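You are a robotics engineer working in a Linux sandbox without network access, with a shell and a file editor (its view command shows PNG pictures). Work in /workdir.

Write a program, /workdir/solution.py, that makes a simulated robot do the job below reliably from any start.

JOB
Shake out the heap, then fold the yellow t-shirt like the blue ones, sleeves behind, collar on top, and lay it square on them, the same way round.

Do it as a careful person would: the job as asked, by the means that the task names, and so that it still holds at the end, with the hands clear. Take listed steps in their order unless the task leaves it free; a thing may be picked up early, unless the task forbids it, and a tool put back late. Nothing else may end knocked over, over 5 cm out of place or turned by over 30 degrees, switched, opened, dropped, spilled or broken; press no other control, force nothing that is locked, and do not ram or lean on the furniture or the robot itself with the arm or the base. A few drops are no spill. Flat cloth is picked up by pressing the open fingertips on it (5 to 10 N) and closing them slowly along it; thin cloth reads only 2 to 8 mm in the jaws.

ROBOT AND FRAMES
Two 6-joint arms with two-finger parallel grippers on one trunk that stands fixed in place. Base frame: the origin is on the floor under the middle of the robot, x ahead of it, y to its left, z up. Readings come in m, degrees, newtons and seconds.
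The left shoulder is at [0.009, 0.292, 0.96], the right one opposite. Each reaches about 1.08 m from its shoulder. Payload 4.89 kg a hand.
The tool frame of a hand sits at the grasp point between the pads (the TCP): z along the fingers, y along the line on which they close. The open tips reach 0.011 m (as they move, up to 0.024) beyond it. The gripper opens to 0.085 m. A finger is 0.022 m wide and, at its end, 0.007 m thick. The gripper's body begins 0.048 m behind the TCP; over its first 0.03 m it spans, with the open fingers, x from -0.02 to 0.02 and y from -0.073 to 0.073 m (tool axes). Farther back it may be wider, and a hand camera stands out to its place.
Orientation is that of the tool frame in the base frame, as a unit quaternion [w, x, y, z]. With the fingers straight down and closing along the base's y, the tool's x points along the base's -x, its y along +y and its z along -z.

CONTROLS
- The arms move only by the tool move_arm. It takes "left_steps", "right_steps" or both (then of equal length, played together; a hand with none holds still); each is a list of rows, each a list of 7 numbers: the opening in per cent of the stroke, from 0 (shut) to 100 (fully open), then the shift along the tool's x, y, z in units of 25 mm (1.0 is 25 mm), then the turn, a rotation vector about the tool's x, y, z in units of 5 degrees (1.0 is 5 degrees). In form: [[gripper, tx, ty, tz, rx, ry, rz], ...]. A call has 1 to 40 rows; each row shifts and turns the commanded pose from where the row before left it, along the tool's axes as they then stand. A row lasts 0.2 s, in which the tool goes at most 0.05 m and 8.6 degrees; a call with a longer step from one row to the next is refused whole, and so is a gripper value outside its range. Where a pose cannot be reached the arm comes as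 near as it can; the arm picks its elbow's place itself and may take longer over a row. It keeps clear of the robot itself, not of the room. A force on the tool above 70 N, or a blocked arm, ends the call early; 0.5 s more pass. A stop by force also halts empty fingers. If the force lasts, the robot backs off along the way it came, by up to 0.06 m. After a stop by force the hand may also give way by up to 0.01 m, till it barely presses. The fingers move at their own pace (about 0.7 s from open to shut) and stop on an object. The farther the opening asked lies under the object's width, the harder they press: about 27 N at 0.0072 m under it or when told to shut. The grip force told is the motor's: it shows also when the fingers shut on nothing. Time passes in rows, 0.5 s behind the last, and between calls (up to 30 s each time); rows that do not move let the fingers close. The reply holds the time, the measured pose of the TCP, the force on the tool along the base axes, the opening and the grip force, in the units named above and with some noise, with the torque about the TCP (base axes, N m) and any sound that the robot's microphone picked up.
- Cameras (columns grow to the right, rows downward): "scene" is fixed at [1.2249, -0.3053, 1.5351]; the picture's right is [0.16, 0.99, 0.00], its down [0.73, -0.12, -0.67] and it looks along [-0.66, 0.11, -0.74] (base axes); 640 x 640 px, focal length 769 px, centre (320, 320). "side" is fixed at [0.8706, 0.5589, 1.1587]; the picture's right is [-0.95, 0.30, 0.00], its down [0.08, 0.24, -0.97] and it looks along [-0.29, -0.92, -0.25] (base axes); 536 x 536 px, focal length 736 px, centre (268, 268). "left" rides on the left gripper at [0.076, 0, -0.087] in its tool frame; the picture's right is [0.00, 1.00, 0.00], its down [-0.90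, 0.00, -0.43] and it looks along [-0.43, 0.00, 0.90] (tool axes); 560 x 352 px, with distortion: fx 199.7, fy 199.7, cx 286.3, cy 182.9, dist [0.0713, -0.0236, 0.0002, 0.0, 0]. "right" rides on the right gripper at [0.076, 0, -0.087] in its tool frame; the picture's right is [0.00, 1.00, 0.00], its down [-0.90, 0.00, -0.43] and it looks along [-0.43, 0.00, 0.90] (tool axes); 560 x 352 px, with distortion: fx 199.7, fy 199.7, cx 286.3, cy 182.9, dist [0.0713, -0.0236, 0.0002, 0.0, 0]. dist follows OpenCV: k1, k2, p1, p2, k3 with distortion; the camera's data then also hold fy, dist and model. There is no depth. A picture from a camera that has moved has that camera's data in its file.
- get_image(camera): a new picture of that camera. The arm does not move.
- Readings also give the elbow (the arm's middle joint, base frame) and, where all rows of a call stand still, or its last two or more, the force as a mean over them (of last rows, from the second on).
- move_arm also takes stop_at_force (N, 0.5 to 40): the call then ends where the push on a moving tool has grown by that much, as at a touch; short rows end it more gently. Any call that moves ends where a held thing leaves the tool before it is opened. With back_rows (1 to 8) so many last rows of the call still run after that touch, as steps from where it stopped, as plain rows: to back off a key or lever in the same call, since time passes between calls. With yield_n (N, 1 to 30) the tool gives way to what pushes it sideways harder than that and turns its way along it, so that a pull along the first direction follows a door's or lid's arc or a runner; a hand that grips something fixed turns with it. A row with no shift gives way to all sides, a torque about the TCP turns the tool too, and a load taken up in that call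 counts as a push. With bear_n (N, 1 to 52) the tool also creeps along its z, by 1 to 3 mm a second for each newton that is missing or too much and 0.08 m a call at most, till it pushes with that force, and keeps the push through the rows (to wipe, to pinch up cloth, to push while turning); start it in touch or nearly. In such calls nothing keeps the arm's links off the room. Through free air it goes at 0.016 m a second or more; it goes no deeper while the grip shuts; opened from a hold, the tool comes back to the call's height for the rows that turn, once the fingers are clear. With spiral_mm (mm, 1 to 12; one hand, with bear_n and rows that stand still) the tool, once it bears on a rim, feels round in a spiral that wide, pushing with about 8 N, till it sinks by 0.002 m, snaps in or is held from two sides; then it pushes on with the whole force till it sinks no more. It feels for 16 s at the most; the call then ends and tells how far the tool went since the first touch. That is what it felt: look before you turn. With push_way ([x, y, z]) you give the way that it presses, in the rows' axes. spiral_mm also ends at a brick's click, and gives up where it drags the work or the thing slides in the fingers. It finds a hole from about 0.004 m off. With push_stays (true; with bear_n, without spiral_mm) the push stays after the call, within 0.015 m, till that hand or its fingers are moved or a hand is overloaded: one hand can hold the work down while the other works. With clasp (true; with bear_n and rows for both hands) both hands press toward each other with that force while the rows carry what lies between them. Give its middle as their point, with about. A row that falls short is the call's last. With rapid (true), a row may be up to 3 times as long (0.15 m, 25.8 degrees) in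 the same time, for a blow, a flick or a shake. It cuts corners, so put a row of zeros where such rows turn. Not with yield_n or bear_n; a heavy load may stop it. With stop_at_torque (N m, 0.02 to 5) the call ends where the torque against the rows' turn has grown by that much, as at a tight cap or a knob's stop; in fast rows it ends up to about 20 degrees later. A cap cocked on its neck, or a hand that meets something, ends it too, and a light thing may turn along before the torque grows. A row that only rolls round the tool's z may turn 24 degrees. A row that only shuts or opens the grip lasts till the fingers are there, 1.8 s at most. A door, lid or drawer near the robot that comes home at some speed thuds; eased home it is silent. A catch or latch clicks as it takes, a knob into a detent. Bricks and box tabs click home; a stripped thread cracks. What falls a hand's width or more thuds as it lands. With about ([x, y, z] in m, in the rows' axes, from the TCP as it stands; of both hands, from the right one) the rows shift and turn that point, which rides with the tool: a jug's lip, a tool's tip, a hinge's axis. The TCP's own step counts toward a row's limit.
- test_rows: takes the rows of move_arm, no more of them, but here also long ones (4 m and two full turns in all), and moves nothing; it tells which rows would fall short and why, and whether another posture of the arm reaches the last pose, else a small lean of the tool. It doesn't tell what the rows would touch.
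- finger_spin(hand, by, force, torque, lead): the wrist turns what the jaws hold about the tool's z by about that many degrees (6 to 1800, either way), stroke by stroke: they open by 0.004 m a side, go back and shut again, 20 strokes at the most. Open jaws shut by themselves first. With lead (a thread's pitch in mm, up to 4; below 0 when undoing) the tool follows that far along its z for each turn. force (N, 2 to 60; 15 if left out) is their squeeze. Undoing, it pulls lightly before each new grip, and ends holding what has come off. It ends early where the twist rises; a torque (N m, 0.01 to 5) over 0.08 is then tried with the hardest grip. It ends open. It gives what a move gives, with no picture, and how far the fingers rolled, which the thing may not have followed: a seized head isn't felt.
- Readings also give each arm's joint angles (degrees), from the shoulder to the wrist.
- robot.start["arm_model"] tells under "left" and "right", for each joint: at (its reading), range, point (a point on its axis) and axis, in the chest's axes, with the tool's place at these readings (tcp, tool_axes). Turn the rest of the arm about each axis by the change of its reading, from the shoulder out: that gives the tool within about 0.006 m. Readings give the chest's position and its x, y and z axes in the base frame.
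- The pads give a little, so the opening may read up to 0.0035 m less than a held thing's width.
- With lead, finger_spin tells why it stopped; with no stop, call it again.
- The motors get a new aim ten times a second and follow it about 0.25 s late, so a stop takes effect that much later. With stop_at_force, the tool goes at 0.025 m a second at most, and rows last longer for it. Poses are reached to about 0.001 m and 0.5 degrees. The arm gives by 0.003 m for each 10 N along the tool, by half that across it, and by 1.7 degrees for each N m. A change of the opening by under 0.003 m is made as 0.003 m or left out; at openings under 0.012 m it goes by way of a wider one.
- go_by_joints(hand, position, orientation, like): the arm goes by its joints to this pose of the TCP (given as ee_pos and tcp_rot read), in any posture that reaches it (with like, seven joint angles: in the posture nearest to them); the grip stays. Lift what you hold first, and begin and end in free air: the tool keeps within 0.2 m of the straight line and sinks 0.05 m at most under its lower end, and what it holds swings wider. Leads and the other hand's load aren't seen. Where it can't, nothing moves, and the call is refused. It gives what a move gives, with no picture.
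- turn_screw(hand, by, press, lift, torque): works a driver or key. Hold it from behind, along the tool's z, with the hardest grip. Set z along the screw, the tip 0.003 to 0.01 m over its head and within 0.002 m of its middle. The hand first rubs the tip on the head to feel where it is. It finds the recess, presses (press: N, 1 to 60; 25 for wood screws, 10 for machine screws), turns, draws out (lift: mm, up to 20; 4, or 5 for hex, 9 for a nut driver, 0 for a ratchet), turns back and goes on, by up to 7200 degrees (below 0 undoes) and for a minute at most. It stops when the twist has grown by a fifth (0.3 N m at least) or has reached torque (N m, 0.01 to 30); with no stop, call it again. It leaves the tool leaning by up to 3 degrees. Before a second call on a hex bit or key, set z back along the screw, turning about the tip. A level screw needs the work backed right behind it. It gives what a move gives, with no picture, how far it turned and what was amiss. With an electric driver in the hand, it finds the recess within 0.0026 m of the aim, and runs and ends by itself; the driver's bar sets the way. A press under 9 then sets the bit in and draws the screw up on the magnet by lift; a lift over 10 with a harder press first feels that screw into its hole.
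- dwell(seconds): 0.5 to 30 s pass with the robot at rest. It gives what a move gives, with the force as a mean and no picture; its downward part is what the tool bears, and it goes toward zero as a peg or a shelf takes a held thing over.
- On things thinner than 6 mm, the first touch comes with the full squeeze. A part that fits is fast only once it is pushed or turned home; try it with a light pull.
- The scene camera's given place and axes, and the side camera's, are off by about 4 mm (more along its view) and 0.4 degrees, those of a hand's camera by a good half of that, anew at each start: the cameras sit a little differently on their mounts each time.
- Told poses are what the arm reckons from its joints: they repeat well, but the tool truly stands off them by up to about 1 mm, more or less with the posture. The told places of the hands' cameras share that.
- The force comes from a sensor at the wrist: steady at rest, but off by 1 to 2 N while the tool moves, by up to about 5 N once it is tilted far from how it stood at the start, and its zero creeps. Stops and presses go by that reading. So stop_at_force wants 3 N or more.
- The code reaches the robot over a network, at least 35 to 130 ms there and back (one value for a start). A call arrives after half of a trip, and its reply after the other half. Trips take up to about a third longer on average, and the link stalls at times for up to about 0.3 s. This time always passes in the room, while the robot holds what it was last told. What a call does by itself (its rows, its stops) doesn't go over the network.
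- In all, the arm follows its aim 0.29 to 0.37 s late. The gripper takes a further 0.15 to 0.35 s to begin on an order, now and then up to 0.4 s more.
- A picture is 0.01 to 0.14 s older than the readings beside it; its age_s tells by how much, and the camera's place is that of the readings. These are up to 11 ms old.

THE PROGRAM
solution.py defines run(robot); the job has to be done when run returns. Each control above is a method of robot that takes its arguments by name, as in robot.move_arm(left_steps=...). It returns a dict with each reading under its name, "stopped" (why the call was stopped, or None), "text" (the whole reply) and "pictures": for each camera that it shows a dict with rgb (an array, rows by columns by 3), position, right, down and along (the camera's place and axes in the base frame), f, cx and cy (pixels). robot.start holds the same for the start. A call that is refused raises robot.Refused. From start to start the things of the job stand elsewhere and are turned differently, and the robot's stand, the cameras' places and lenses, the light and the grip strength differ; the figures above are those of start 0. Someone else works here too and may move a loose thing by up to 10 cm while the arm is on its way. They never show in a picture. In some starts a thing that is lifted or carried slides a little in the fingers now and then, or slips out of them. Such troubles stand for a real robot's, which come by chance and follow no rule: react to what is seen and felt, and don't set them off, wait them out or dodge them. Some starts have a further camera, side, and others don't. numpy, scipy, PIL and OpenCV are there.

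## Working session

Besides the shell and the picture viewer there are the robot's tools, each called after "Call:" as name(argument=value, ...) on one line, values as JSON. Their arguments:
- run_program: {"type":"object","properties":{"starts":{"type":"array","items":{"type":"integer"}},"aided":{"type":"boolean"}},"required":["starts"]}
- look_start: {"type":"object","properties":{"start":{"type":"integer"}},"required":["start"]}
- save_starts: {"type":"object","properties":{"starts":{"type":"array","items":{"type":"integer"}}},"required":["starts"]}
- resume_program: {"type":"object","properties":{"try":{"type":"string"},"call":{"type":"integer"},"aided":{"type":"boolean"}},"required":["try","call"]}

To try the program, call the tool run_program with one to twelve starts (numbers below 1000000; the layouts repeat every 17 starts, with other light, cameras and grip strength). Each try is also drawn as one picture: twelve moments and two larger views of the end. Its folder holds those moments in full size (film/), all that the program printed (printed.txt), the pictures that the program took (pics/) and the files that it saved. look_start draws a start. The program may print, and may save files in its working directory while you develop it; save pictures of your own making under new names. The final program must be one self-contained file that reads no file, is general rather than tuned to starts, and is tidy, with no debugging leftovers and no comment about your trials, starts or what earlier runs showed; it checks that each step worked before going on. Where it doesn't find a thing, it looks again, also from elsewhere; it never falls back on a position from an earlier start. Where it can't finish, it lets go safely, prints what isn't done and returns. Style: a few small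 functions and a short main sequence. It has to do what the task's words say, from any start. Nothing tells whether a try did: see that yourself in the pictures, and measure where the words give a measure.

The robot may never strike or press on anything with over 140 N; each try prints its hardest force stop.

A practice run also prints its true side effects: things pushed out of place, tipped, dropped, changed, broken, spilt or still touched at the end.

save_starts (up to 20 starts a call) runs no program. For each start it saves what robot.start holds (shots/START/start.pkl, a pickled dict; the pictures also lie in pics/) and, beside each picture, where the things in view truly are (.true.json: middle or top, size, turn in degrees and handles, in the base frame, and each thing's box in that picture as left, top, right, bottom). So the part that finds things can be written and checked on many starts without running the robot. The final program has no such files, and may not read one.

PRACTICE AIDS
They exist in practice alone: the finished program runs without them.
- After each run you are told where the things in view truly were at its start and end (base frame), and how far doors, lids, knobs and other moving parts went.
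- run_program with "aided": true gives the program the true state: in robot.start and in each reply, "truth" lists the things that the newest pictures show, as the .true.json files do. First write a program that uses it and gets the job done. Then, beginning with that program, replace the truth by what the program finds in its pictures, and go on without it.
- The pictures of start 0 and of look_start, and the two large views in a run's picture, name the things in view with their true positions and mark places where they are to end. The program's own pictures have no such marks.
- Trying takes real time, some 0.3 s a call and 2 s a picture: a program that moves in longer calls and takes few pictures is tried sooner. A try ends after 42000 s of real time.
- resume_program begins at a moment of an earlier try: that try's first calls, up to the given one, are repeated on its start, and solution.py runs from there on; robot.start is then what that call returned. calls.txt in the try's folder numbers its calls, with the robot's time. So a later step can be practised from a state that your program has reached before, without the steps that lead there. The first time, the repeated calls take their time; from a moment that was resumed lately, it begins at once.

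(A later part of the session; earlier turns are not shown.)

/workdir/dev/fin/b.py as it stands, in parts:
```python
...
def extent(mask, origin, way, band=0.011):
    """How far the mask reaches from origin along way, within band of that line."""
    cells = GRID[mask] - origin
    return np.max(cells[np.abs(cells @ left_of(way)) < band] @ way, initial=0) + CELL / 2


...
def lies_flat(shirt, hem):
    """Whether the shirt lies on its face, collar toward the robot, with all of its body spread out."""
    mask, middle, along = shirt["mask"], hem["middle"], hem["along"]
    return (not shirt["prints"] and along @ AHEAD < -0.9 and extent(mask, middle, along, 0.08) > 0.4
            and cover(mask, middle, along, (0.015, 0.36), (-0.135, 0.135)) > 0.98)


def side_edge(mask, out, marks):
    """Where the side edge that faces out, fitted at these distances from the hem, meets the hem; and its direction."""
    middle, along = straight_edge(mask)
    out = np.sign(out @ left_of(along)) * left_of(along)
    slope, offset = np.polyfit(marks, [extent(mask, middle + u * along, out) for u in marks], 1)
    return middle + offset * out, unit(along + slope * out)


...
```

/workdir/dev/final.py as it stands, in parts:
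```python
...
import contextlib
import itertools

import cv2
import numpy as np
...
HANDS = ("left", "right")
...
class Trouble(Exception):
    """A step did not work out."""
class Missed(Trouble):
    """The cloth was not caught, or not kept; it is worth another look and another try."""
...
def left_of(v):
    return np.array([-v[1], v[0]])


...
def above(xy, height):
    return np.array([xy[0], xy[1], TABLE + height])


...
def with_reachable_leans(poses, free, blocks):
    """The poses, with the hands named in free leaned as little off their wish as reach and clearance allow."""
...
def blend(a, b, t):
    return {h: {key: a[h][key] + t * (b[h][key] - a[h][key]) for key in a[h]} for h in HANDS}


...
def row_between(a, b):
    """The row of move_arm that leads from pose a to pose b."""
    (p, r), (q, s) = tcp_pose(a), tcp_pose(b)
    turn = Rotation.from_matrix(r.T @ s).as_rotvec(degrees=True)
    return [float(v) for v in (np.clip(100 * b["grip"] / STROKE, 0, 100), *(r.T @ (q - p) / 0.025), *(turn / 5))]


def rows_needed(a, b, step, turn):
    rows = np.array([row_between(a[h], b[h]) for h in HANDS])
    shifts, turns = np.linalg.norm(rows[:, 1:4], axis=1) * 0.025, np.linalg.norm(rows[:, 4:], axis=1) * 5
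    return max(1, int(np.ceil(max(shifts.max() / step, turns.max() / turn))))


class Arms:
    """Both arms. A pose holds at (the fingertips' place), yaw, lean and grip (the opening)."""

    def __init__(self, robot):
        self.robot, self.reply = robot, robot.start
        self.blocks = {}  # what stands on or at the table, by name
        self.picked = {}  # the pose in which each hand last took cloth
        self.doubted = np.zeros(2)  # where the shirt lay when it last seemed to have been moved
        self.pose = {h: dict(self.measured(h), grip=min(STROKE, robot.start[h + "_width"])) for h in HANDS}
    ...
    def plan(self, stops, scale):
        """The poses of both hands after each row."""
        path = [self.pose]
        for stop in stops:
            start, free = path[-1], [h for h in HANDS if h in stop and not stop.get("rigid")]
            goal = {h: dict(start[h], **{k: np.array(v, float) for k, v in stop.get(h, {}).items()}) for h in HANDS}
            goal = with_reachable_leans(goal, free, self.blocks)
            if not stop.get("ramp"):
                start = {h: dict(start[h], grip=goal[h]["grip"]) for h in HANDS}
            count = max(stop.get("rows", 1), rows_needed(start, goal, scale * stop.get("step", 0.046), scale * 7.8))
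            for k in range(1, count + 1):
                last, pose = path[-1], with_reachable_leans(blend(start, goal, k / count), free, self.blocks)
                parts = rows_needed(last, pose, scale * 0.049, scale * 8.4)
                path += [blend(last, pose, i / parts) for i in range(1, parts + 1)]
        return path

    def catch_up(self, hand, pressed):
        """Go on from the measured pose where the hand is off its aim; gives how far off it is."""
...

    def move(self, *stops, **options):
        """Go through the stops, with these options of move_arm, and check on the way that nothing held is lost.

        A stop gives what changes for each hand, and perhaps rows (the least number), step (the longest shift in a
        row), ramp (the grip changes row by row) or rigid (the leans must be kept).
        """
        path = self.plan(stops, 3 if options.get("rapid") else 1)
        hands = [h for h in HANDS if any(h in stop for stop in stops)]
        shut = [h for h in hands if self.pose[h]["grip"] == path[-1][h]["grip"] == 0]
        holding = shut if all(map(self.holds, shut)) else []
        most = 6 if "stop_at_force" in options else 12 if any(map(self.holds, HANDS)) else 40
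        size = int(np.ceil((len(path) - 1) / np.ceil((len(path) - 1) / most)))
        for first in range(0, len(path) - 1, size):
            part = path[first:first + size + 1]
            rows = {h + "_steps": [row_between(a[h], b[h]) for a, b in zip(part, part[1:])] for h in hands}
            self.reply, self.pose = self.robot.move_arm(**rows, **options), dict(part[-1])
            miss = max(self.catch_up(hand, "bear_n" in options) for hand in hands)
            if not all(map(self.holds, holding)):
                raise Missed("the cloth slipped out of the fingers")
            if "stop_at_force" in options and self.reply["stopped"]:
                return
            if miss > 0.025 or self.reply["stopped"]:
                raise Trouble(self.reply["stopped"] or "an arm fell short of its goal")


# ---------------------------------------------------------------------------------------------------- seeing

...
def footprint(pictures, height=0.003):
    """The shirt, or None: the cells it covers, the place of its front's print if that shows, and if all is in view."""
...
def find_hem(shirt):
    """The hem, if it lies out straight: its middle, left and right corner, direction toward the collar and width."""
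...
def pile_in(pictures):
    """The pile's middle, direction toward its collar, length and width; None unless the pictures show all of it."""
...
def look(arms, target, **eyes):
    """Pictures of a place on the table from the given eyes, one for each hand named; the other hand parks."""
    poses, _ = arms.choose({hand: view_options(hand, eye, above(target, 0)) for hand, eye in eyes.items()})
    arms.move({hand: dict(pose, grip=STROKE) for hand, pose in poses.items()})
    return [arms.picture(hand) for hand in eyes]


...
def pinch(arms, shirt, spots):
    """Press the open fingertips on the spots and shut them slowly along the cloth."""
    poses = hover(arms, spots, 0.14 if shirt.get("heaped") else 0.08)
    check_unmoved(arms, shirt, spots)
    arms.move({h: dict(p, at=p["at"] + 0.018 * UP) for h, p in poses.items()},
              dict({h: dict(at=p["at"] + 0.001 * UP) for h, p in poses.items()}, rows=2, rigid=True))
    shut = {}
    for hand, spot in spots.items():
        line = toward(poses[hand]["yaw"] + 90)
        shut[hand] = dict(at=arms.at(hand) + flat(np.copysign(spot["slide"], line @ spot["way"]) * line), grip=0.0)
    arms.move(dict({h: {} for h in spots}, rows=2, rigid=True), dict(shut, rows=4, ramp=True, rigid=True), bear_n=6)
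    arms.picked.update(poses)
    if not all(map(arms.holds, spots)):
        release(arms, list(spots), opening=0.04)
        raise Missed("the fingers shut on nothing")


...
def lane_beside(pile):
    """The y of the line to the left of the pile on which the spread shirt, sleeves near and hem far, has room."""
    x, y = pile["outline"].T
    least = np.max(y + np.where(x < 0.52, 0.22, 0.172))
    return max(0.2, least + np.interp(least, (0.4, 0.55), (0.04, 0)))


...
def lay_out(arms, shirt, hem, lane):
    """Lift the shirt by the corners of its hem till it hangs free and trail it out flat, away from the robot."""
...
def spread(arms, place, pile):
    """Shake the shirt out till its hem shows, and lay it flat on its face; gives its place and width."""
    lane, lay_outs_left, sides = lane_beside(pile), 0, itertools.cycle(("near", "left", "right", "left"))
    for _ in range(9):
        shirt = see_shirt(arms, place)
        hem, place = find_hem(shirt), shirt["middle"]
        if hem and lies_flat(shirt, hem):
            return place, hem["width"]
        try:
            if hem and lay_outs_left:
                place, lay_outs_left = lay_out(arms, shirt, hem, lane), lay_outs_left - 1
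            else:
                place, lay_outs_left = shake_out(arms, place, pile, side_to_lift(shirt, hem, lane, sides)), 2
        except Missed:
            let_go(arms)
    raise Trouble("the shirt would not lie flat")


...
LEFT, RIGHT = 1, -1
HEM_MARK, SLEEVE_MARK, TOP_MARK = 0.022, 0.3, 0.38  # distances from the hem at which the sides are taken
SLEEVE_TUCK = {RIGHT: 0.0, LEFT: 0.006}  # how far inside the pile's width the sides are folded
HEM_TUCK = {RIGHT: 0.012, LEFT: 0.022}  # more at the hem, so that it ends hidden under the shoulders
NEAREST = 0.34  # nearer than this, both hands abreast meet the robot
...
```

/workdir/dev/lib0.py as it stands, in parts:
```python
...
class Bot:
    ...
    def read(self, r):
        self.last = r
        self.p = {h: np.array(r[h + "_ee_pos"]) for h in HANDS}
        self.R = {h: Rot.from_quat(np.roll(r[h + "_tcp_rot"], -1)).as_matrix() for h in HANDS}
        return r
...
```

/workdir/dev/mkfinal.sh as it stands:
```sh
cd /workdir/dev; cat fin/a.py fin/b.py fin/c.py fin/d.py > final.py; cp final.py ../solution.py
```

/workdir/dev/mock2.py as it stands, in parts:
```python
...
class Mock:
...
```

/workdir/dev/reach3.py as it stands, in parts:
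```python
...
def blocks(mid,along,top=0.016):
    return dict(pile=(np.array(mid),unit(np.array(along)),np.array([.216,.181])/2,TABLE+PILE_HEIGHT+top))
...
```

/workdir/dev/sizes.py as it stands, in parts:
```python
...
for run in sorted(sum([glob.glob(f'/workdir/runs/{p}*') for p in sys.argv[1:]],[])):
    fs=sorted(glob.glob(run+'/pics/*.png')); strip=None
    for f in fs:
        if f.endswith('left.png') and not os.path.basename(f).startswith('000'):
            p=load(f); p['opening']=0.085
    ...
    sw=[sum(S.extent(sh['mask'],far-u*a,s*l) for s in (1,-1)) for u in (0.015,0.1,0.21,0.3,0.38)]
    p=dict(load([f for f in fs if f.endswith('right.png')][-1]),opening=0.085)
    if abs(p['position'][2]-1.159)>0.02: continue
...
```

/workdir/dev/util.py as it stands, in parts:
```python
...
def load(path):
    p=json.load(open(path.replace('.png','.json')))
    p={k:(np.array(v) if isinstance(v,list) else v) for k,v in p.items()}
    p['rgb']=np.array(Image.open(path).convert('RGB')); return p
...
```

```bash
cd /workdir/dev; cp -r fin fin_028; python - <<'E'
import re
def sub(path, old, new):
    s=open(path).read(); assert s.count(old)==1,(path,old,s.count(old)); open(path,'w').write(s.replace(old,new))
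sub('fin/a.py','import itertools\n','import itertools\nimport re\n')
sub('fin/a.py','''                raise Missed("the cloth slipped out of the fingers")
            if "stop_at_force" in options and self.reply["stopped"]:
                return
''','''                raise Missed("the cloth slipped out of the fingers")
            if "stop_at_force" in options and self.reply["stopped"]:
                return
            slid = re.search(r"row (\\d+).*left the tool", self.reply["stopped"] or "")
            if slid:  # only a layer has slid out, or the fingers are still gathering the cloth
                rest = path[first + int(slid[1]):]
                return self.move(*(dict({h: pose[h] for h in hands}, rigid=True) for pose in rest), **options)
''')
sub('fin/c.py','''    arms.move(dict({h: {} for h in spots}, rows=2, rigid=True), dict(shut, rows=4, ramp=True, rigid=True), bear_n=6)
    arms.picked.update(poses)
''','''    arms.picked.update(poses)
    arms.move(dict({h: {} for h in spots}, rows=2, rigid=True), dict(shut, rows=4, ramp=True, rigid=True), bear_n=6)
''')
sub('fin/b.py','''def side_edge(mask, out, marks):''','''def shoulders_match(shirt, hem):
    """Whether both shoulders reach equally far from the hem, so that neither is turned under."""
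    way = hem["along"]
    left, right = np.array([[extent(shirt["mask"], hem["middle"] + side * aside * left_of(way), way, 0.008)
                             for aside in (0.055, 0.09)] for side in (1, -1)])
    return np.abs(left - right).max() < 0.017


def side_edge(mask, out, marks):''')
sub('fin/d.py','''        if hem and lies_flat(shirt, hem):
''','''        if hem and lies_flat(shirt, hem) and (shoulders_match(shirt, hem) or not lay_outs_left):
''')
sub('fin/d.py','SLEEVE_TUCK = {RIGHT: 0.0, LEFT: 0.006}','SLEEVE_TUCK = {RIGHT: 0.0, LEFT: 0.01}')
sub('fin/d.py','HEM_TUCK = {RIGHT: 0.012, LEFT: 0.022}','HEM_TUCK = {RIGHT: 0.016, LEFT: 0.03}')
E
bash mkfinal.sh; python lint.py final.py; cat mock2.py; cat same.py | head -50
```

```text
unused globals []
shadows arm_shape a
shadows arm_shape b
shadows best_postures a
shadows best_postures b
shadows blend a
shadows blend b
shadows row_between a
shadows row_between b
shadows rows_needed a
shadows rows_needed b
shadows move a
shadows move b
shadows colours b
shadows cover a
shadows cover b
shadows corners_to_lift a
shadows corners_to_lift b
shadows merit a
shadows merit b
unused methods []
unused methods []
long arm_shape 24
unused methods []
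long fold_top 28
long stack 23
long move 26
"""offline dry run with flat decals for the cloth"""
import pickle, json, sys, time, numpy as np, cv2
from scipy.spatial.transform import Rotation as Rot
class Refused(Exception): pass
HALF=np.array([(0,.16),(.25,.16),(.25,.2),(.32,.205),(.38,.15),(.43,.06),(.415,0)])
FLAT=np.vstack([HALF,HALF[-2::-1]*[1,-1]])
FLOP=np.array([(0,.16),(.22,.16),(.24,.22),(.29,.22),(.29,-.22),(.24,-.22),(.22,-.16),(0,-.16)])
class Mock:
    Refused=Refused
    def __init__(s,n,mod):
        s.start=pickle.load(open(f'/workdir/shots/{n}/start.pkl','rb')); s.mod=mod
        seen={}
        for c in ['scene','left','right','side']:
            for th in json.load(open(f'/workdir/shots/{n}/pics/000_{c}.true.json'))['things']: seen[(th['name'],tuple(th['centre']))]=th
        s.th=list(seen.values()); s.r=dict(s.start); s.r['pictures']={}
        y=s.th[0]; c=np.array(y['centre'][:2]); oc=np.array(y['own_corners'])[:,:2]
        d=(oc[2]-oc[3])/np.linalg.norm(oc[2]-oc[3]); n_=np.array([-d[1],d[0]]); A=oc[2]+.025*d; B=oc[3]-.025*d
        s.poly=np.array([A,A-.06*d+.06*n_,A-.1*d+.09*n_,B+.1*d+.09*n_,B+.06*d+.06*n_,B,B+.06*d-.06*n_,B+.1*d-.09*n_,A-.1*d-.09*n_,A-.06*d-.06*n_]); s.releases=0
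        s.pile=[t for t in s.th if 'blue' in t['name']][0]; s.collar=None
    def move_arm(s,left_steps=None,right_steps=None,rapid=False,**kw):
        r=dict(s.r); r['stopped']=None; rel=False
        for h,rows in (('left',left_steps),('right',right_steps)):
            if not rows: continue
            assert len(rows)<=40
            p=np.array(r[h+'_ee_pos']); R=Rot.from_quat(np.roll(r[h+'_tcp_rot'],-1)).as_matrix()
            taut='stop_at_force' in kw and np.linalg.norm(np.array(s.r['left_ee_pos'])-s.r['right_ee_pos'])>0.36
            if taut: rows=rows[:1]; r['stopped']='force'
            r[h+'_ft_force']=[0,(-3 if h=='left' else 3)*int(taut),0]
            for i,row in enumerate(rows):
                k=3 if rapid else 1
                assert np.linalg.norm(row[1:4])<=2*k and np.linalg.norm(row[4:])*5<=8.6*k and 0<=row[0]<=100,row
                p=p+R@np.array(row[1:4])*0.025; R=R@Rot.from_rotvec(np.array(row[4:])*5,degrees=True).as_matrix()
            if r[h+'_width']<0.005 and rows[-1][0]>10: rel=True
            r[h+'_width']=max(0.004,rows[-1][0]*0.00085)
            r[h+'_ee_pos']=p.tolist(); r[h+'_tcp_rot']=np.roll(Rot.from_matrix(R).as_quat(),1).tolist(); n=len(rows)
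        if kw.get('bear_n')==4: s.poly=s.poly+(np.array(r['left_ee_pos'])-s.r['left_ee_pos'])[:2]
        if rel: s.released((np.array(s.r['left_ee_pos'])+s.r['right_ee_pos'])[:2]/2)
        if s.releases==6 and r['left_width']<0.005 and r['left_ee_pos'][2]>0.94 and not rel: s.poly[:,0]=np.minimum(s.poly[:,0],r['left_ee_pos'][0]+0.21)
        r['clock']+=0.2*n+0.6; s.r=r; return r
    def released(s,m):
        s.releases+=1
        if s.releases==1: s.poly=FLOP*[-1,1]+m+[0.25,0]
        if s.releases==2: s.origin=m+[0.026,0]; s.poly=FLAT*[-1,1]+s.origin
        if s.releases in (3,4,5,6):
            k=-1 if s.releases<5 else 1; v=(s.poly[:,1]-s.origin[1])*k; s.poly[:,1]=s.origin[1]+k*np.minimum(v,np.where((s.poly[:,0]>s.origin[0]-0.1)&(s.releases%2==1),0.15,0.09))
        if s.releases==7:
            x=s.poly[:,0].max() if s.mod['V'].get('way')!='A' else s.poly[:,0].max()-0.21
            s.poly=np.array([(x,.09),(x-.22,.09),(x-.22,-.09),(x,-.09)])+[0,s.origin[1]]; s.z=0.75
        if s.releases==8:
            a=np.radians(s.pile['yaw']+90); M=np.array([[np.cos(a),np.sin(a)],[-np.sin(a),np.cos(a)]])
            s.poly=np.array([(-.03,.09),(.19,.09),(.19,-.09),(-.03,-.09)])@M+m; s.z=0.797
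    def get_image(s,camera):
        if camera not in('left','right'): return dict(s.r,pictures={camera:s.start['pictures'][camera]})
        p=np.array(s.r[camera+'_ee_pos']); R=Rot.from_quat(np.roll(s.r[camera+'_tcp_rot'],-1)).as_matrix()
        pic=dict(s.start['pictures'][camera],position=p+R@[.076,0,-.087],right=R@[0,1,0],down=R@[-.9023,0,-.4311],along=R@[-.4311,0,.9023])
        im=np.full((352,560,3),(130,150,155),np.uint8)
        from util import project
        def draw(poly,z,col):
            pts=np.vstack([np.linspace(a,b,20) for a,b in zip(poly,np.roll(poly,-1,0))])
            u,v=project(pic,np.c_[pts,np.full(len(pts),z)])
            ok=u>-9e3
            if ok.sum()>2: cv2.fillPoly(im,[np.rint(np.c_[u,v][ok]*16).astype(np.int32)],col,cv2.LINE_AA,4)
        a=np.radians(s.pile['yaw']+90); M=np.array([[np.cos(a),np.sin(a)],[-np.sin(a),np.cos(a)]])
        draw(np.array([(-.112,-.088),(.10,-.088),(.10,.088),(-.112,.088)])@M+s.pile['centre'][:2],.782,(60,125,185))
        draw(np.array([(.05,-.04),(.06,-.04),(.06,.04),(.05,.04)])@M+s.pile['centre'][:2],.782,(40,95,150))
        if not (s.releases==7 and s.r['left_width']<0.005): draw(s.poly,getattr(s,'z',.742),(220,170,50))
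        if s.releases>=7 and s.r['left_width']>0.005: draw(s.poly.mean(0)+np.array([(0,0),(.03,0),(.03,.03),(0,.03)]),s.z,(230,70,50))
        pic['rgb']=im
        return dict(pictures={camera:pic})
if __name__=='__main__':
    for n in sys.argv[1:]:
        mod={}; exec(open('/workdir/solution.py').read(),mod)
        if 'V' in mod: mod['V']['echo']=True
        t=time.time(); m=Mock(int(n),mod); print('START',n); mod['run'](m); print('END clock',round(m.r['clock']),'cpu',round(time.time()-t,1))
"""same calls from two builds, on the mock, with optional injected faults"""
import sys,io,contextlib,random
from mock2 import *
class Rec(Mock):
    def __init__(s,n,mod,seed):
        super().__init__(n,mod); s.calls=[]; s.k=0; s.fault=random.Random(seed).randrange(8,75) if seed else -1; s.kind=seed%3
    def move_arm(s,**kw):
        s.calls.append(kw); s.k+=1
        if s.k>140: raise KeyboardInterrupt
        if s.k==s.fault and s.kind==0: raise Refused('test')
        r=super().move_arm(**kw)
        if s.k==s.fault and s.kind==1: r=dict(r,left_width=0.0)
        if s.k==s.fault and s.kind==2: r=dict(r,stopped='blocked')
        return r
    def get_image(s,camera):
        if camera!='scene': s.calls.append(dict(camera=camera))
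        return super().get_image(camera)
def go(path,n,seed):
    src=open(path).read()
    if 'DEV' in src: src=src.replace('if not V.pop("twice", 0): return arms.picture("scene")','pass')
    mod={}; exec(src,mod); mod.setdefault('V',{})['echo']=True; m=Rec(n,mod,seed); b=io.StringIO()
    with contextlib.redirect_stdout(b):
        try: mod['run'](m)
        except KeyboardInterrupt: print('Cut')
    return m.calls,[l for l in b.getvalue().split('\n') if l[:4] in ('Done','Not ','A st','Cut')]
for a in sys.argv[3:]:
    n,_,seed=a.partition(':'); n,seed=int(n),int(seed or 0)
    (A,pa),(B,pb)=go(sys.argv[1],n,seed),go(sys.argv[2],n,seed); worst=0; bad=None
    for i,(x,y) in enumerate(zip(A,B)):
        if x.keys()!=y.keys(): bad=i; break
        for k in x:
            if 'steps' in k:
                if np.shape(x[k])!=np.shape(y[k]): bad=i; break
                worst=max(worst,np.abs(np.array(x[k])-y[k]).max())
            elif x[k]!=y[k]: bad=i
        if bad is not None: break
    print(a,len(A),len(B),'bad',bad,'worst %.2g'%worst,pa==pb,pb)
```

```bash
cd /workdir/dev; cat > t5.py <<'E'
import sys,glob,os,io,contextlib
from mock2 import *
from util import load
class NS(dict):
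    __getattr__=dict.__getitem__
def module():
    mod={}; exec(open('final.py').read(),mod); mod['V']={}; return mod
if sys.argv[1]=='relay':
    for run in sorted(glob.glob('/workdir/runs/028*')+glob.glob('/workdir/runs/026*')):
        mod=module(); S=NS(mod); fs=sorted(glob.glob(run+'/pics/*.png'))
        piles=[q for q in [S.pile_in([dict(load(f),opening=0.085)]) for f in fs[:9] if f.endswith('right.png') and abs(load(f)['position'][2]-1.159)<0.01] if q]
        for f in fs[4:]:
            p=dict(load(f),opening=0.085)
            if not f.endswith('left.png') or p['position'][2]<1.25: continue
            sh=S.footprint([p]); hem=sh and S.find_hem(sh)
            if hem and S.lies_flat(sh,hem): break
        else: continue
        m=Mock(0,mod); m.releases=20; arms=S.Arms(m); q=piles[-1]
        arms.blocks['pile']=(q['middle'],q['along'],np.array([q['length'],q['width']])/2,S.TABLE+0.058)
        arms.blocks['wall']=(np.array([1.37,0]),S.AHEAD,np.array([0.5,2]),S.TABLE+0.18)
        arms.doubted=sh['middle']; S.look(arms,sh['middle'],left=S.above(sh['middle'],0.56))
        try: r=S.lay_out(arms,sh,hem,S.lane_beside(q)); r=(np.round(r,3),{h:(round(p['yaw']),np.round(p['lean'])) for h,p in arms.picked.items()})
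        except Exception as e: r=repr(e)
        print(os.path.basename(run),S.shoulders_match(sh,hem),np.round(hem['middle'],3),r)
else:
    class Slid(Mock):
        def move_arm(s,**kw):
            s.k+=1
            if s.k in s.faults and min(s.r['left_width'],s.r['right_width'])<0.005 or (s.k in s.faults and 'bear_n' in kw):
                n=len(kw.get('left_steps') or kw['right_steps']); row=max(1,(2*n)//3) if 'bear_n' not in kw else n
                if all(v[row-1][0]==0 for k,v in kw.items() if 'steps' in k):
                    r=super().move_arm(**{k:(v[:row] if 'steps' in k else v) for k,v in kw.items()}); s.hit+=1
                    return dict(r,stopped=f'stopped in row {row} (left hand): the held thing left the tool; the commanded pose is now the measured one')
            return super().move_arm(**kw)
    for n in map(int,sys.argv[2:]):
        for step in (0,2,3):
            mod=module(); m=Slid(n,mod); m.k=m.hit=0; m.faults=set(range(0,300,step)) if step else ()
            b=io.StringIO()
            with contextlib.redirect_stdout(b): mod['run'](m)
            print(n,step,m.k,m.hit,b.getvalue().strip())
E
python t5.py relay & python t5.py slid 0 12; wait
```

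```text
0 0 78 0 Done: the shirt lies folded on the pile, its edges within 0.8 cm and its size within 0.7 cm of the pile's.
0 2 97 24 Done: the shirt lies folded on the pile, its edges within 0.7 cm and its size within 0.6 cm of the pile's.
0 3 93 11 Done: the shirt lies folded on the pile, its edges within 0.9 cm and its size within 0.6 cm of the pile's.
12 0 83 0 Done: the shirt lies folded on the pile, its edges within 0.9 cm and its size within 0.7 cm of the pile's.
12 2 225 63 A step failed: the arms have no room for this move.
A step failed: the shirt would not lie flat.
Not done: the yellow shirt does not lie folded on the blue ones.
12 3 96 14 Done: the shirt lies folded on the pile, its edges within 0.9 cm and its size within 0.7 cm of the pile's.Traceback (most recent call last):
  File "/workdir/dev/t5.py", line 21, in <module>
    arms.doubted=sh['middle']; S.look(arms,sh['middle'],left=S.above(sh['middle'],0.56))
                               ~~~~~~^^^^^^^^^^^^^^^^^^^^^^^^^^^^^^^^^^^^^^^^^^^^^^^^^^^
  File "<string>", line 562, in look
  File "<string>", line 229, in picture
  File "/workdir/dev/mock2.py", line 67, in get_image
    if s.releases>=7 and s.r['left_width']>0.005: draw(s.poly.mean(0)+np.array([(0,0),(.03,0),(.03,.03),(0,.03)]),s.z,(230,70,50))
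                                                                                                                  ^^^
AttributeError: 'Mock' object has no attribute 'z'
```

```bash
cd /workdir/dev; python - <<'E'
def sub(path, old, new):
    s=open(path).read(); assert s.count(old)==1,(path,old,s.count(old)); open(path,'w').write(s.replace(old,new))
s=open('fin/a.py').read()
i=s.index('        path = self.plan(stops, 3 if options.get("rapid") else 1)'); j=s.index('                raise Trouble(self.reply["stopped"] or "an arm fell short of its goal")\n')
j+=len('                raise Trouble(self.reply["stopped"] or "an arm fell short of its goal")\n')
s=s[:i]+'''        scale = 3 if options.get("rapid") else 1
        path = self.plan(stops, scale)
        hands = [h for h in HANDS if any(h in stop for stop in stops)]
        shut = [h for h in hands if self.pose[h]["grip"] == path[-1][h]["grip"] == 0]
        holding = shut if all(map(self.holds, shut)) else []
        most = 6 if "stop_at_force" in options else 12 if any(map(self.holds, HANDS)) else 40
        size = int(np.ceil((len(path) - 1) / np.ceil((len(path) - 1) / most)))
        while len(path) > 1:
            miss, stopped = self.follow(path[:size + 1], hands, options)
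            slid = re.search(r"row (\\d+).*left the tool", stopped)
            if not all(map(self.holds, holding)):
                raise Missed("the cloth slipped out of the fingers")
            if stopped and "stop_at_force" in options:
                return
            if slid:  # a layer has slid out, but the fingers still have cloth or are still gathering it
                path = [self.pose, *bridge(self.pose, path[int(slid[1])], scale), *path[int(slid[1]) + 1:]]
            elif stopped or miss > 0.025:
                raise Trouble(stopped or "an arm fell short of its goal")
            else:
                path = path[size:]
'''+s[j:]
open('fin/a.py','w').write(s)
sub('fin/a.py','''    def move(self, *stops, **options):''','''    def follow(self, path, hands, options):
        """Go along the path in one call; gives how far off its end the hands are, and why the call stopped."""
        rows = {h + "_steps": [row_between(a[h], b[h]) for a, b in zip(path, path[1:])] for h in hands}
        self.reply, self.pose = self.robot.move_arm(**rows, **options), dict(path[-1])
        return max(self.catch_up(hand, "bear_n" in options) for hand in hands), self.reply["stopped"] or ""

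    def move(self, *stops, **options):''')
sub('fin/a.py','''                last, pose = path[-1], with_reachable_leans(blend(start, goal, k / count), free, self.blocks)
                parts = rows_needed(last, pose, scale * 0.049, scale * 8.4)
                path += [blend(last, pose, i / parts) for i in range(1, parts + 1)]
''','''                path += bridge(path[-1], with_reachable_leans(blend(start, goal, k / count), free, self.blocks), scale)
''')
sub('fin/a.py','''class Arms:''','''def bridge(a, b, scale):
    """The poses after each of the fewest rows that lead from a to b."""
    count = rows_needed(a, b, scale * 0.049, scale * 8.4)
    return [blend(a, b, k / count) for k in range(1, count + 1)]


class Arms:''')
sub('t5.py','m.releases=20;','m.releases=20; m.z=0.75;')
E
bash mkfinal.sh; awk 'length>120' final.py; python t5.py relay & python t5.py slid 0 12; wait
```

```text
026_start149718 True [0.684 0.554] (array([0.5  , 0.559]), {'left': (-93, array([-0.,  0.])), 'right': (-123, array([16., 25.]))})
026_start265774 True [0.791 0.326] (array([0.555, 0.324]), {'left': (-90, array([ 0., -0.])), 'right': (-100, array([ 2., 10.]))})
026_start372941 True [0.729 0.544] (array([0.51 , 0.549]), {'left': (-91, array([-0.,  0.])), 'right': (-111, array([14., 37.]))})
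026_start485613 True [0.786 0.453] (array([0.555, 0.456]), {'left': (-87, array([ 0., -0.])), 'right': (-117, array([14., 27.]))})
026_start576856 True [0.721 0.549] (array([0.5  , 0.554]), {'left': (-91, array([-0.,  0.])), 'right': (-121, array([18., 30.]))})
026_start587219 True [0.782 0.511] (array([0.555, 0.512]), {'left': (-89, array([ 0., -0.])), 'right': (51, array([25., 31.]))})
026_start637067 True [0.786 0.427] (array([0.555, 0.432]), {'left': (-90, array([ 0., -0.])), 'right': (-110, array([ 9., 23.]))})
0 0 78 0 Done: the shirt lies folded on the pile, its edges within 0.8 cm and its size within 0.7 cm of the pile's.
0 2 107 29 Done: the shirt lies folded on the pile, its edges within 1.0 cm and its size within 0.6 cm of the pile's.
0 3 94 10 Done: the shirt lies folded on the pile, its edges within 0.9 cm and its size within 0.6 cm of the pile's.
12 0 83 0 Done: the shirt lies folded on the pile, its edges within 0.9 cm and its size within 0.7 cm of the pile's.
12 2 113 30 Done: the shirt lies folded on the pile, its edges within 0.9 cm and its size within 0.7 cm of the pile's.
12 3 96 13 Done: the shirt lies folded on the pile, its edges within 0.9 cm and its size within 0.7 cm of the pile's.Traceback (most recent call last):
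  File "/workdir/dev/t5.py", line 18, in <module>
    m=Mock(0,mod); m.releases=20; m.z=0.75; arms=S.Arms(m); q=piles[-1]
                                                              ~~~~~^^^^
IndexError: list index out of range
```

```bash
cd /workdir/dev; sed -i 's/        else: continue\n        m=Mock/X/; s/        m=Mock(0,mod); m.releases=20/        if not piles: continue\n        m=Mock(0,mod); m.releases=20/' t5.py; python t5.py relay | tail -16 & python same.py final.py final.py 3:4 5:5 16:6 1:7 8:11 ; wait; cat fresh.py; python fresh.py 2029 12 16 5 1 2 4 8 9 13 0 12 16; cp final.py final_030.py; cmp final.py ../solution.py
```

```text
026_start637067 True [0.786 0.427] (array([0.555, 0.432]), {'left': (-90, array([ 0., -0.])), 'right': (-110, array([ 9., 23.]))})
026_start709408 True [0.784 0.198] (array([0.555, 0.2  ]), {'left': (-91, array([-0.,  0.])), 'right': (-101, array([-0.,  0.]))})
026_start738052 True [0.786 0.411] (array([0.555, 0.416]), {'left': (-90, array([ 0., -0.])), 'right': (-110, array([ 7., 19.]))})
026_start975124 True [0.781 0.337] (array([0.555, 0.338]), {'left': (-93, array([-0.,  0.])), 'right': (-103, array([1., 5.]))})
028_start14125 True [0.783 0.202] (array([0.555, 0.2  ]), {'left': (-90, array([ 0., -0.])), 'right': (-100, array([-0.,  0.]))})
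028_start182762 False [0.722 0.548] (array([0.5  , 0.553]), {'left': (-89, array([ 0., -0.])), 'right': (-109, array([13., 38.]))})
028_start200858 True [0.785 0.432] (array([0.555, 0.429]), {'left': (-90, array([ 0., -0.])), 'right': (-110, array([ 9., 23.]))})
028_start210867 True [0.724 0.556] (array([0.5  , 0.556]), {'left': (-90, array([ 0., -0.])), 'right': (-120, array([20., 35.]))})
028_start293516 True [0.785 0.34 ] (array([0.555, 0.339]), {'left': (-92, array([-0.,  0.])), 'right': (-102, array([ 2., 10.]))})
028_start32680 True [0.788 0.433] (array([0.555, 0.43 ]), {'left': (-88, array([ 0., -0.])), 'right': (-118, array([12., 22.]))})
028_start397324 True [0.78  0.202] (array([0.555, 0.2  ]), {'left': (-90, array([ 0., -0.])), 'right': (-100, array([-0.,  0.]))})
028_start405341 True [0.778 0.199] (array([0.555, 0.2  ]), {'left': (-90, array([ 0., -0.])), 'right': (-100, array([-0.,  0.]))})
028_start416456 True [0.783 0.203] (array([0.555, 0.2  ]), {'left': (-90, array([ 0., -0.])), 'right': (-100, array([-0.,  0.]))})
028_start733139 True [0.781 0.413] (array([0.555, 0.414]), {'left': (-90, array([ 0., -0.])), 'right': (-110, array([ 7., 19.]))})
028_start789043 True [0.779 0.516] (array([0.555, 0.514]), {'left': (-90, array([ 0., -0.])), 'right': (50, array([26., 31.]))})
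028_start924495 True [0.787 0.508] (array([0.555, 0.502]), {'left': (-88, array([ 0., -0.])), 'right': (-128, array([25., 32.]))})
3:4 122 122 bad None worst 0 True ["Done: the shirt lies folded on the pile, its edges within 0.9 cm and its size within 0.7 cm of the pile's."]
5:5 189 189 bad None worst 0 True ['A step failed: blocked.', 'Cut']
16:6 175 175 bad None worst 0 True ['A step failed: test.', 'A step failed: the shirt would not lie flat.', 'Not done: the yellow shirt does not lie folded on the blue ones.']
1:7 122 122 bad None worst 0 True ["Done: the shirt lies folded on the pile, its edges within 1.2 cm and its size within 0.7 cm of the pile's."]
8:11 194 194 bad None worst 0 True ['A step failed: blocked.', 'Cut']
import random,os,re,sys
used={int(re.search(r'start(\d+)',d).group(1)) for d in os.listdir('/workdir/runs') if 'start' in d}
random.seed(int(sys.argv[1])); out=[]
for L in map(int,sys.argv[2:]):
    while True:
        n=17*random.randrange(100,58000)+L
        if n not in used: break
    out.append(n)
print(out)
[803959, 551904, 540758, 198221, 830877, 193464, 776449, 948235, 457143, 581315, 849094, 592517]
```

Call:
run_program(starts=[803959,551904,540758,198221,830877,193464,776449,948235,457143,581315,849094,592517])

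```text
start 803959: the program ran to its end; ended at 218 s after 128 calls; force stops 0; side effects: none; picture: runs/030_start803959/film.png
truly, at the start (base frame, m): small yellow t-shirt middle [0.717, 0.096, 0.772], its own corners (two of the hem, then the upper outer ends) [[0.643, 0.066, 0.741], [0.709, 0.097, 0.741], [0.795, 0.018, 0.741], [0.64, 0.151, 0.741]], the middle of its top edge [0.804, 0.101, 0.745], 20% lying open; folded blue t-shirt middle [0.518, 0.242, 0.771], turned -70.0 degrees; folded blue t-shirt middle [0.521, 0.236, 0.75], turned -73.0 degrees
truly, at the end (base frame, m): small yellow t-shirt middle [0.513, 0.245, 0.795], its own corners (two of the hem, then the upper outer ends) [[0.592, 0.264, 0.792], [0.644, 0.193, 0.797], [0.516, 0.264, 0.806], [0.549, 0.231, 0.794]], the middle of its top edge [0.611, 0.286, 0.783], 28% lying open; folded blue t-shirt middle [0.518, 0.242, 0.771], turned -70.0 degrees; folded blue t-shirt middle [0.521, 0.236, 0.75], turned -73.0 degrees
Done: the shirt lies folded on the pile, its edges within 1.4 cm and its size within 2.2 cm of the pile's.

start 551904: the program ran to its end; ended at 230 s after 127 calls; force stops 0; side effects: none; picture: runs/030_start551904/film.png
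truly, at the start (base frame, m): small yellow t-shirt middle [0.824, 0.18, 0.772], its own corners (two of the hem, then the upper outer ends) [[0.748, 0.157, 0.741], [0.816, 0.182, 0.741], [0.894, 0.095, 0.741], [0.753, 0.242, 0.741]], the middle of its top edge [0.911, 0.176, 0.745], 21% lying open; folded blue t-shirt middle [0.56, 0.264, 0.771], turned -68.0 degrees; folded blue t-shirt middle [0.562, 0.257, 0.75], turned -71.0 degrees
truly, at the end (base frame, m): small yellow t-shirt middle [0.554, 0.267, 0.796], its own corners (two of the hem, then the upper outer ends) [[0.635, 0.286, 0.796], [0.655, 0.262, 0.796], [0.566, 0.301, 0.81], [0.589, 0.27, 0.788]], the middle of its top edge [0.656, 0.302, 0.783], 26% lying open; folded blue t-shirt middle [0.56, 0.264, 0.771], turned -68.0 degrees; folded blue t-shirt middle [0.562, 0.257, 0.75], turned -71.0 degrees
Done: the shirt lies folded on the pile, its edges within 0.8 cm and its size within 0.8 cm of the pile's.

start 540758: the program ran to its end; ended at 207 s after 139 calls; force stops 0; side effects: none; picture: runs/030_start540758/film.png
truly, at the start (base frame, m): small yellow t-shirt middle [0.799, 0.076, 0.772], its own corners (two of the hem, then the upper outer ends) [[0.725, 0.048, 0.741], [0.792, 0.077, 0.741], [0.875, -0.004, 0.741], [0.724, 0.133, 0.741]], the middle of its top edge [0.886, 0.079, 0.745], 21% lying open; folded blue t-shirt middle [0.503, 0.166, 0.771], turned -59.0 degrees; folded blue t-shirt middle [0.505, 0.155, 0.75], turned -61.0 degrees
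truly, at the end (base frame, m): small yellow t-shirt middle [0.501, 0.17, 0.795], its own corners (two of the hem, then the upper outer ends) [[0.57, 0.219, 0.792], [0.601, 0.188, 0.789], [0.564, 0.161, 0.791], [0.522, 0.168, 0.793]], the middle of its top edge [0.583, 0.235, 0.783], 27% lying open; folded blue t-shirt middle [0.503, 0.166, 0.771], turned -59.0 degrees; folded blue t-shirt middle [0.505, 0.155, 0.75], turned -61.0 degrees
Done: the shirt lies folded on the pile, its edges within 1.4 cm and its size within 1.2 cm of the pile's.

start 198221: the program ran to its end; ended at 224 s after 147 calls; force stops 0; side effects: none; picture: runs/030_start198221/film.png
truly, at the start (base frame, m): small yellow t-shirt middle [0.815, 0.093, 0.772], its own corners (two of the hem, then the upper outer ends) [[0.737, 0.081, 0.741], [0.808, 0.096, 0.741], [0.874, 0.0, 0.741], [0.753, 0.165, 0.741]], the middle of its top edge [0.901, 0.079, 0.745], 21% lying open; folded blue t-shirt middle [0.577, 0.184, 0.771], turned -88.0 degrees; folded blue t-shirt middle [0.576, 0.176, 0.75], turned -91.0 degrees
truly, at the end (base frame, m): small yellow t-shirt middle [0.58, 0.183, 0.797], its own corners (two of the hem, then the upper outer ends) [[0.659, 0.197, 0.796], [0.67, 0.117, 0.787], [0.598, 0.163, 0.797], [0.626, 0.254, 0.795]], the middle of its top edge [0.688, 0.17, 0.783], 26% lying open; folded blue t-shirt middle [0.577, 0.184, 0.771], turned -88.0 degrees; folded blue t-shirt middle [0.576, 0.176, 0.75], turned -91.0 degrees
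Done: the shirt lies folded on the pile, its edges within 2.0 cm and its size within 1.2 cm of the pile's.

start 830877: the program ran to its end; ended at 203 s after 122 calls; force stops 0; side effects: none; picture: runs/030_start830877/film.png
truly, at the start (base frame, m): small yellow t-shirt middle [0.677, -0.077, 0.772], its own corners (two of the hem, then the upper outer ends) [[0.599, -0.091, 0.741], [0.67, -0.074, 0.741], [0.738, -0.168, 0.741], [0.613, -0.007, 0.741]], the middle of its top edge [0.763, -0.088, 0.745], 20% lying open; folded blue t-shirt middle [0.432, 0.054, 0.771], turned -69.0 degrees; folded blue t-shirt middle [0.435, 0.048, 0.75], turned -72.0 degrees
truly, at the end (base frame, m): small yellow t-shirt middle [0.437, 0.053, 0.797], its own corners (two of the hem, then the upper outer ends) [[0.519, 0.104, 0.803], [0.539, 0.067, 0.799], [0.416, 0.053, 0.807], [0.44, 0.054, 0.8]], the middle of its top edge [0.535, 0.097, 0.798], 25% lying open; folded blue t-shirt middle [0.432, 0.054, 0.771], turned -69.0 degrees; folded blue t-shirt middle [0.435, 0.048, 0.75], turned -72.0 degrees; green napkin middle [0.685, 0.914, 0.761], its own corners [[0.649, 0.925, 0.741], [0.584, 0.853, 0.741], [0.756, 0.764, 0.741], [0.759, 1.008, 0.741]], 33% lying open
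Done: the shirt lies folded on the pile, its edges within 1.5 cm and its size within 0.2 cm of the pile's.

start 193464: the program ran to its end; ended at 209 s after 128 calls; force stops 0; side effects: none; picture: runs/030_start193464/film.png
truly, at the start (base frame, m): small yellow t-shirt middle [0.762, -0.004, 0.772], its own corners (two of the hem, then the upper outer ends) [[0.683, 0.005, 0.741], [0.756, 0.0, 0.741], [0.793, -0.11, 0.741], [0.721, 0.081, 0.741]], the middle of its top edge [0.84, -0.042, 0.745], 20% lying open; folded blue t-shirt middle [0.469, -0.022, 0.771], turned -80.0 degrees; folded blue t-shirt middle [0.471, -0.024, 0.75], turned -83.0 degrees
truly, at the end (base frame, m): small yellow t-shirt middle [0.464, -0.021, 0.797], its own corners (two of the hem, then the upper outer ends) [[0.539, -0.003, 0.803], [0.55, -0.025, 0.802], [0.461, 0.001, 0.809], [0.467, -0.029, 0.801]], the middle of its top edge [0.569, 0.004, 0.786], 24% lying open; folded blue t-shirt middle [0.469, -0.022, 0.771], turned -80.0 degrees; folded blue t-shirt middle [0.471, -0.024, 0.75], turned -83.0 degrees
Done: the shirt lies folded on the pile, its edges within 1.0 cm and its size within 0.9 cm of the pile's.

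start 776449: the program ran to its end; ended at 202 s after 124 calls; force stops 0; side effects: none; picture: runs/030_start776449/film.png
truly, at the start (base frame, m): small yellow t-shirt middle [0.743, 0.08, 0.772], its own corners (two of the hem, then the upper outer ends) [[0.664, 0.084, 0.741], [0.737, 0.084, 0.741], [0.781, -0.024, 0.741], [0.697, 0.162, 0.741]], the middle of its top edge [0.824, 0.048, 0.745], 21% lying open; folded blue t-shirt middle [0.526, 0.113, 0.771], turned -96.0 degrees; folded blue t-shirt middle [0.523, 0.1, 0.75], turned -98.0 degrees
truly, at the end (base frame, m): small yellow t-shirt middle [0.518, 0.112, 0.797], its own corners (two of the hem, then the upper outer ends) [[0.583, 0.124, 0.804], [0.6, 0.064, 0.786], [0.543, 0.12, 0.799], [0.495, 0.14, 0.79]], the middle of its top edge [0.628, 0.085, 0.783], 27% lying open; folded blue t-shirt middle [0.526, 0.113, 0.771], turned -96.0 degrees; folded blue t-shirt middle [0.523, 0.1, 0.75], turned -98.0 degrees
Done: the shirt lies folded on the pile, its edges within 1.1 cm and its size within 1.6 cm of the pile's.

start 948235: the program ran to its end; ended at 213 s after 124 calls; force stops 0; side effects: none; picture: runs/030_start948235/film.png
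truly, at the start (base frame, m): small yellow t-shirt middle [0.676, -0.035, 0.772], its own corners (two of the hem, then the upper outer ends) [[0.6, -0.057, 0.741], [0.668, -0.033, 0.741], [0.746, -0.121, 0.741], [0.606, 0.028, 0.741]], the middle of its top edge [0.763, -0.039, 0.745], 21% lying open; folded blue t-shirt middle [0.381, 0.062, 0.771], turned -66.0 degrees; folded blue t-shirt middle [0.383, 0.053, 0.75], turned -69.0 degrees
truly, at the end (base frame, m): small yellow t-shirt middle [0.372, 0.061, 0.795], its own corners (two of the hem, then the upper outer ends) [[0.453, 0.097, 0.798], [0.462, 0.073, 0.795], [0.37, 0.077, 0.808], [0.412, 0.039, 0.803]], the middle of its top edge [0.468, 0.107, 0.785], 26% lying open; folded blue t-shirt middle [0.381, 0.062, 0.771], turned -66.0 degrees; folded blue t-shirt middle [0.383, 0.053, 0.75], turned -69.0 degrees; green napkin middle [0.685, 0.914, 0.761], its own corners [[0.649, 0.925, 0.741], [0.584, 0.853, 0.741], [0.756, 0.764, 0.741], [0.759, 1.008, 0.741]], 33% lying open
Done: the shirt lies folded on the pile, its edges within 0.5 cm and its size within 0.4 cm of the pile's.

start 457143: the program ran to its end; ended at 209 s after 144 calls; force stops 0; side effects: none; picture: runs/030_start457143/film.png
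truly, at the start (base frame, m): small yellow t-shirt middle [0.762, 0.063, 0.772], its own corners (two of the hem, then the upper outer ends) [[0.683, 0.068, 0.741], [0.756, 0.067, 0.741], [0.799, -0.041, 0.741], [0.718, 0.146, 0.741]], the middle of its top edge [0.842, 0.029, 0.745], 20% lying open; folded blue t-shirt middle [0.444, -0.026, 0.771], turned -90.0 degrees; folded blue t-shirt middle [0.442, -0.035, 0.75], turned -92.0 degrees
truly, at the end (base frame, m): small yellow t-shirt middle [0.429, -0.031, 0.797], its own corners (two of the hem, then the upper outer ends) [[0.484, -0.01, 0.798], [0.525, -0.07, 0.787], [0.478, -0.023, 0.787], [0.443, 0.009, 0.798]], the middle of its top edge [0.545, -0.049, 0.783], 29% lying open; folded blue t-shirt middle [0.444, -0.026, 0.771], turned -90.0 degrees; folded blue t-shirt middle [0.442, -0.035, 0.75], turned -92.0 degrees
Done: the shirt lies folded on the pile, its edges within 1.6 cm and its size within 1.6 cm of the pile's.

start 581315: the program ran to its end; ended at 201 s after 136 calls; force stops 0; side effects: none; picture: runs/030_start581315/film.png
truly, at the start (base frame, m): small yellow t-shirt middle [0.868, -0.246, 0.772], its own corners (two of the hem, then the upper outer ends) [[0.79, -0.262, 0.741], [0.86, -0.244, 0.741], [0.93, -0.337, 0.741], [0.803, -0.178, 0.741]], the middle of its top edge [0.954, -0.257, 0.745], 21% lying open; folded blue t-shirt middle [0.585, -0.151, 0.771], turned -91.0 degrees; folded blue t-shirt middle [0.584, -0.16, 0.75], turned -93.0 degrees
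truly, at the end (base frame, m): small yellow t-shirt middle [0.573, -0.15, 0.795], its own corners (two of the hem, then the upper outer ends) [[0.644, -0.133, 0.805], [0.65, -0.187, 0.792], [0.596, -0.158, 0.795], [0.58, -0.134, 0.789]], the middle of its top edge [0.689, -0.143, 0.783], 29% lying open; folded blue t-shirt middle [0.585, -0.151, 0.771], turned -91.0 degrees; folded blue t-shirt middle [0.584, -0.16, 0.75], turned -93.0 degrees
Done: the shirt lies folded on the pile, its edges within 1.0 cm and its size within 1.0 cm of the pile's.

start 849094: the program ran to its end; ended at 552 s after 321 calls; force stops 0; side effects: none; picture: runs/030_start849094/film.png
truly, at the start (base frame, m): small yellow t-shirt middle [0.717, 0.096, 0.772], its own corners (two of the hem, then the upper outer ends) [[0.643, 0.066, 0.741], [0.709, 0.097, 0.741], [0.795, 0.018, 0.741], [0.64, 0.151, 0.741]], the middle of its top edge [0.804, 0.101, 0.745], 20% lying open; folded blue t-shirt middle [0.518, 0.242, 0.771], turned -70.0 degrees; folded blue t-shirt middle [0.521, 0.236, 0.75], turned -73.0 degrees
truly, at the end (base frame, m): small yellow t-shirt middle [0.512, 0.236, 0.795], its own corners (two of the hem, then the upper outer ends) [[0.584, 0.255, 0.799], [0.592, 0.216, 0.793], [0.557, 0.239, 0.795], [0.52, 0.318, 0.797]], the middle of its top edge [0.614, 0.29, 0.783], 28% lying open; folded blue t-shirt middle [0.522, 0.26, 0.771], turned -72.0 degrees; folded blue t-shirt middle [0.519, 0.218, 0.75], turned -77.0 degrees
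A step failed: the sides are not folded in evenly.
Not done neatly: the shirt lies folded on the pile, its edges within 1.7 cm and its size within 2.6 cm of the pile's.

start 592517: the program ran to its end; ended at 263 s after 152 calls; force stops 0; side effects: none; picture: runs/030_start592517/film.png
truly, at the start (base frame, m): small yellow t-shirt middle [0.824, 0.18, 0.772], its own corners (two of the hem, then the upper outer ends) [[0.748, 0.157, 0.741], [0.816, 0.182, 0.741], [0.894, 0.095, 0.741], [0.753, 0.242, 0.741]], the middle of its top edge [0.911, 0.176, 0.745], 21% lying open; folded blue t-shirt middle [0.56, 0.264, 0.771], turned -68.0 degrees; folded blue t-shirt middle [0.562, 0.257, 0.75], turned -71.0 degrees
truly, at the end (base frame, m): small yellow t-shirt middle [0.554, 0.254, 0.795], its own corners (two of the hem, then the upper outer ends) [[0.607, 0.279, 0.791], [0.641, 0.242, 0.793], [0.599, 0.305, 0.807], [0.567, 0.336, 0.793]], the middle of its top edge [0.666, 0.291, 0.783], 28% lying open; folded blue t-shirt middle [0.56, 0.264, 0.771], turned -68.0 degrees; folded blue t-shirt middle [0.562, 0.257, 0.75], turned -71.0 degrees
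Done: the shirt lies folded on the pile, its edges within 1.8 cm and its size within 1.3 cm of the pile's.
```

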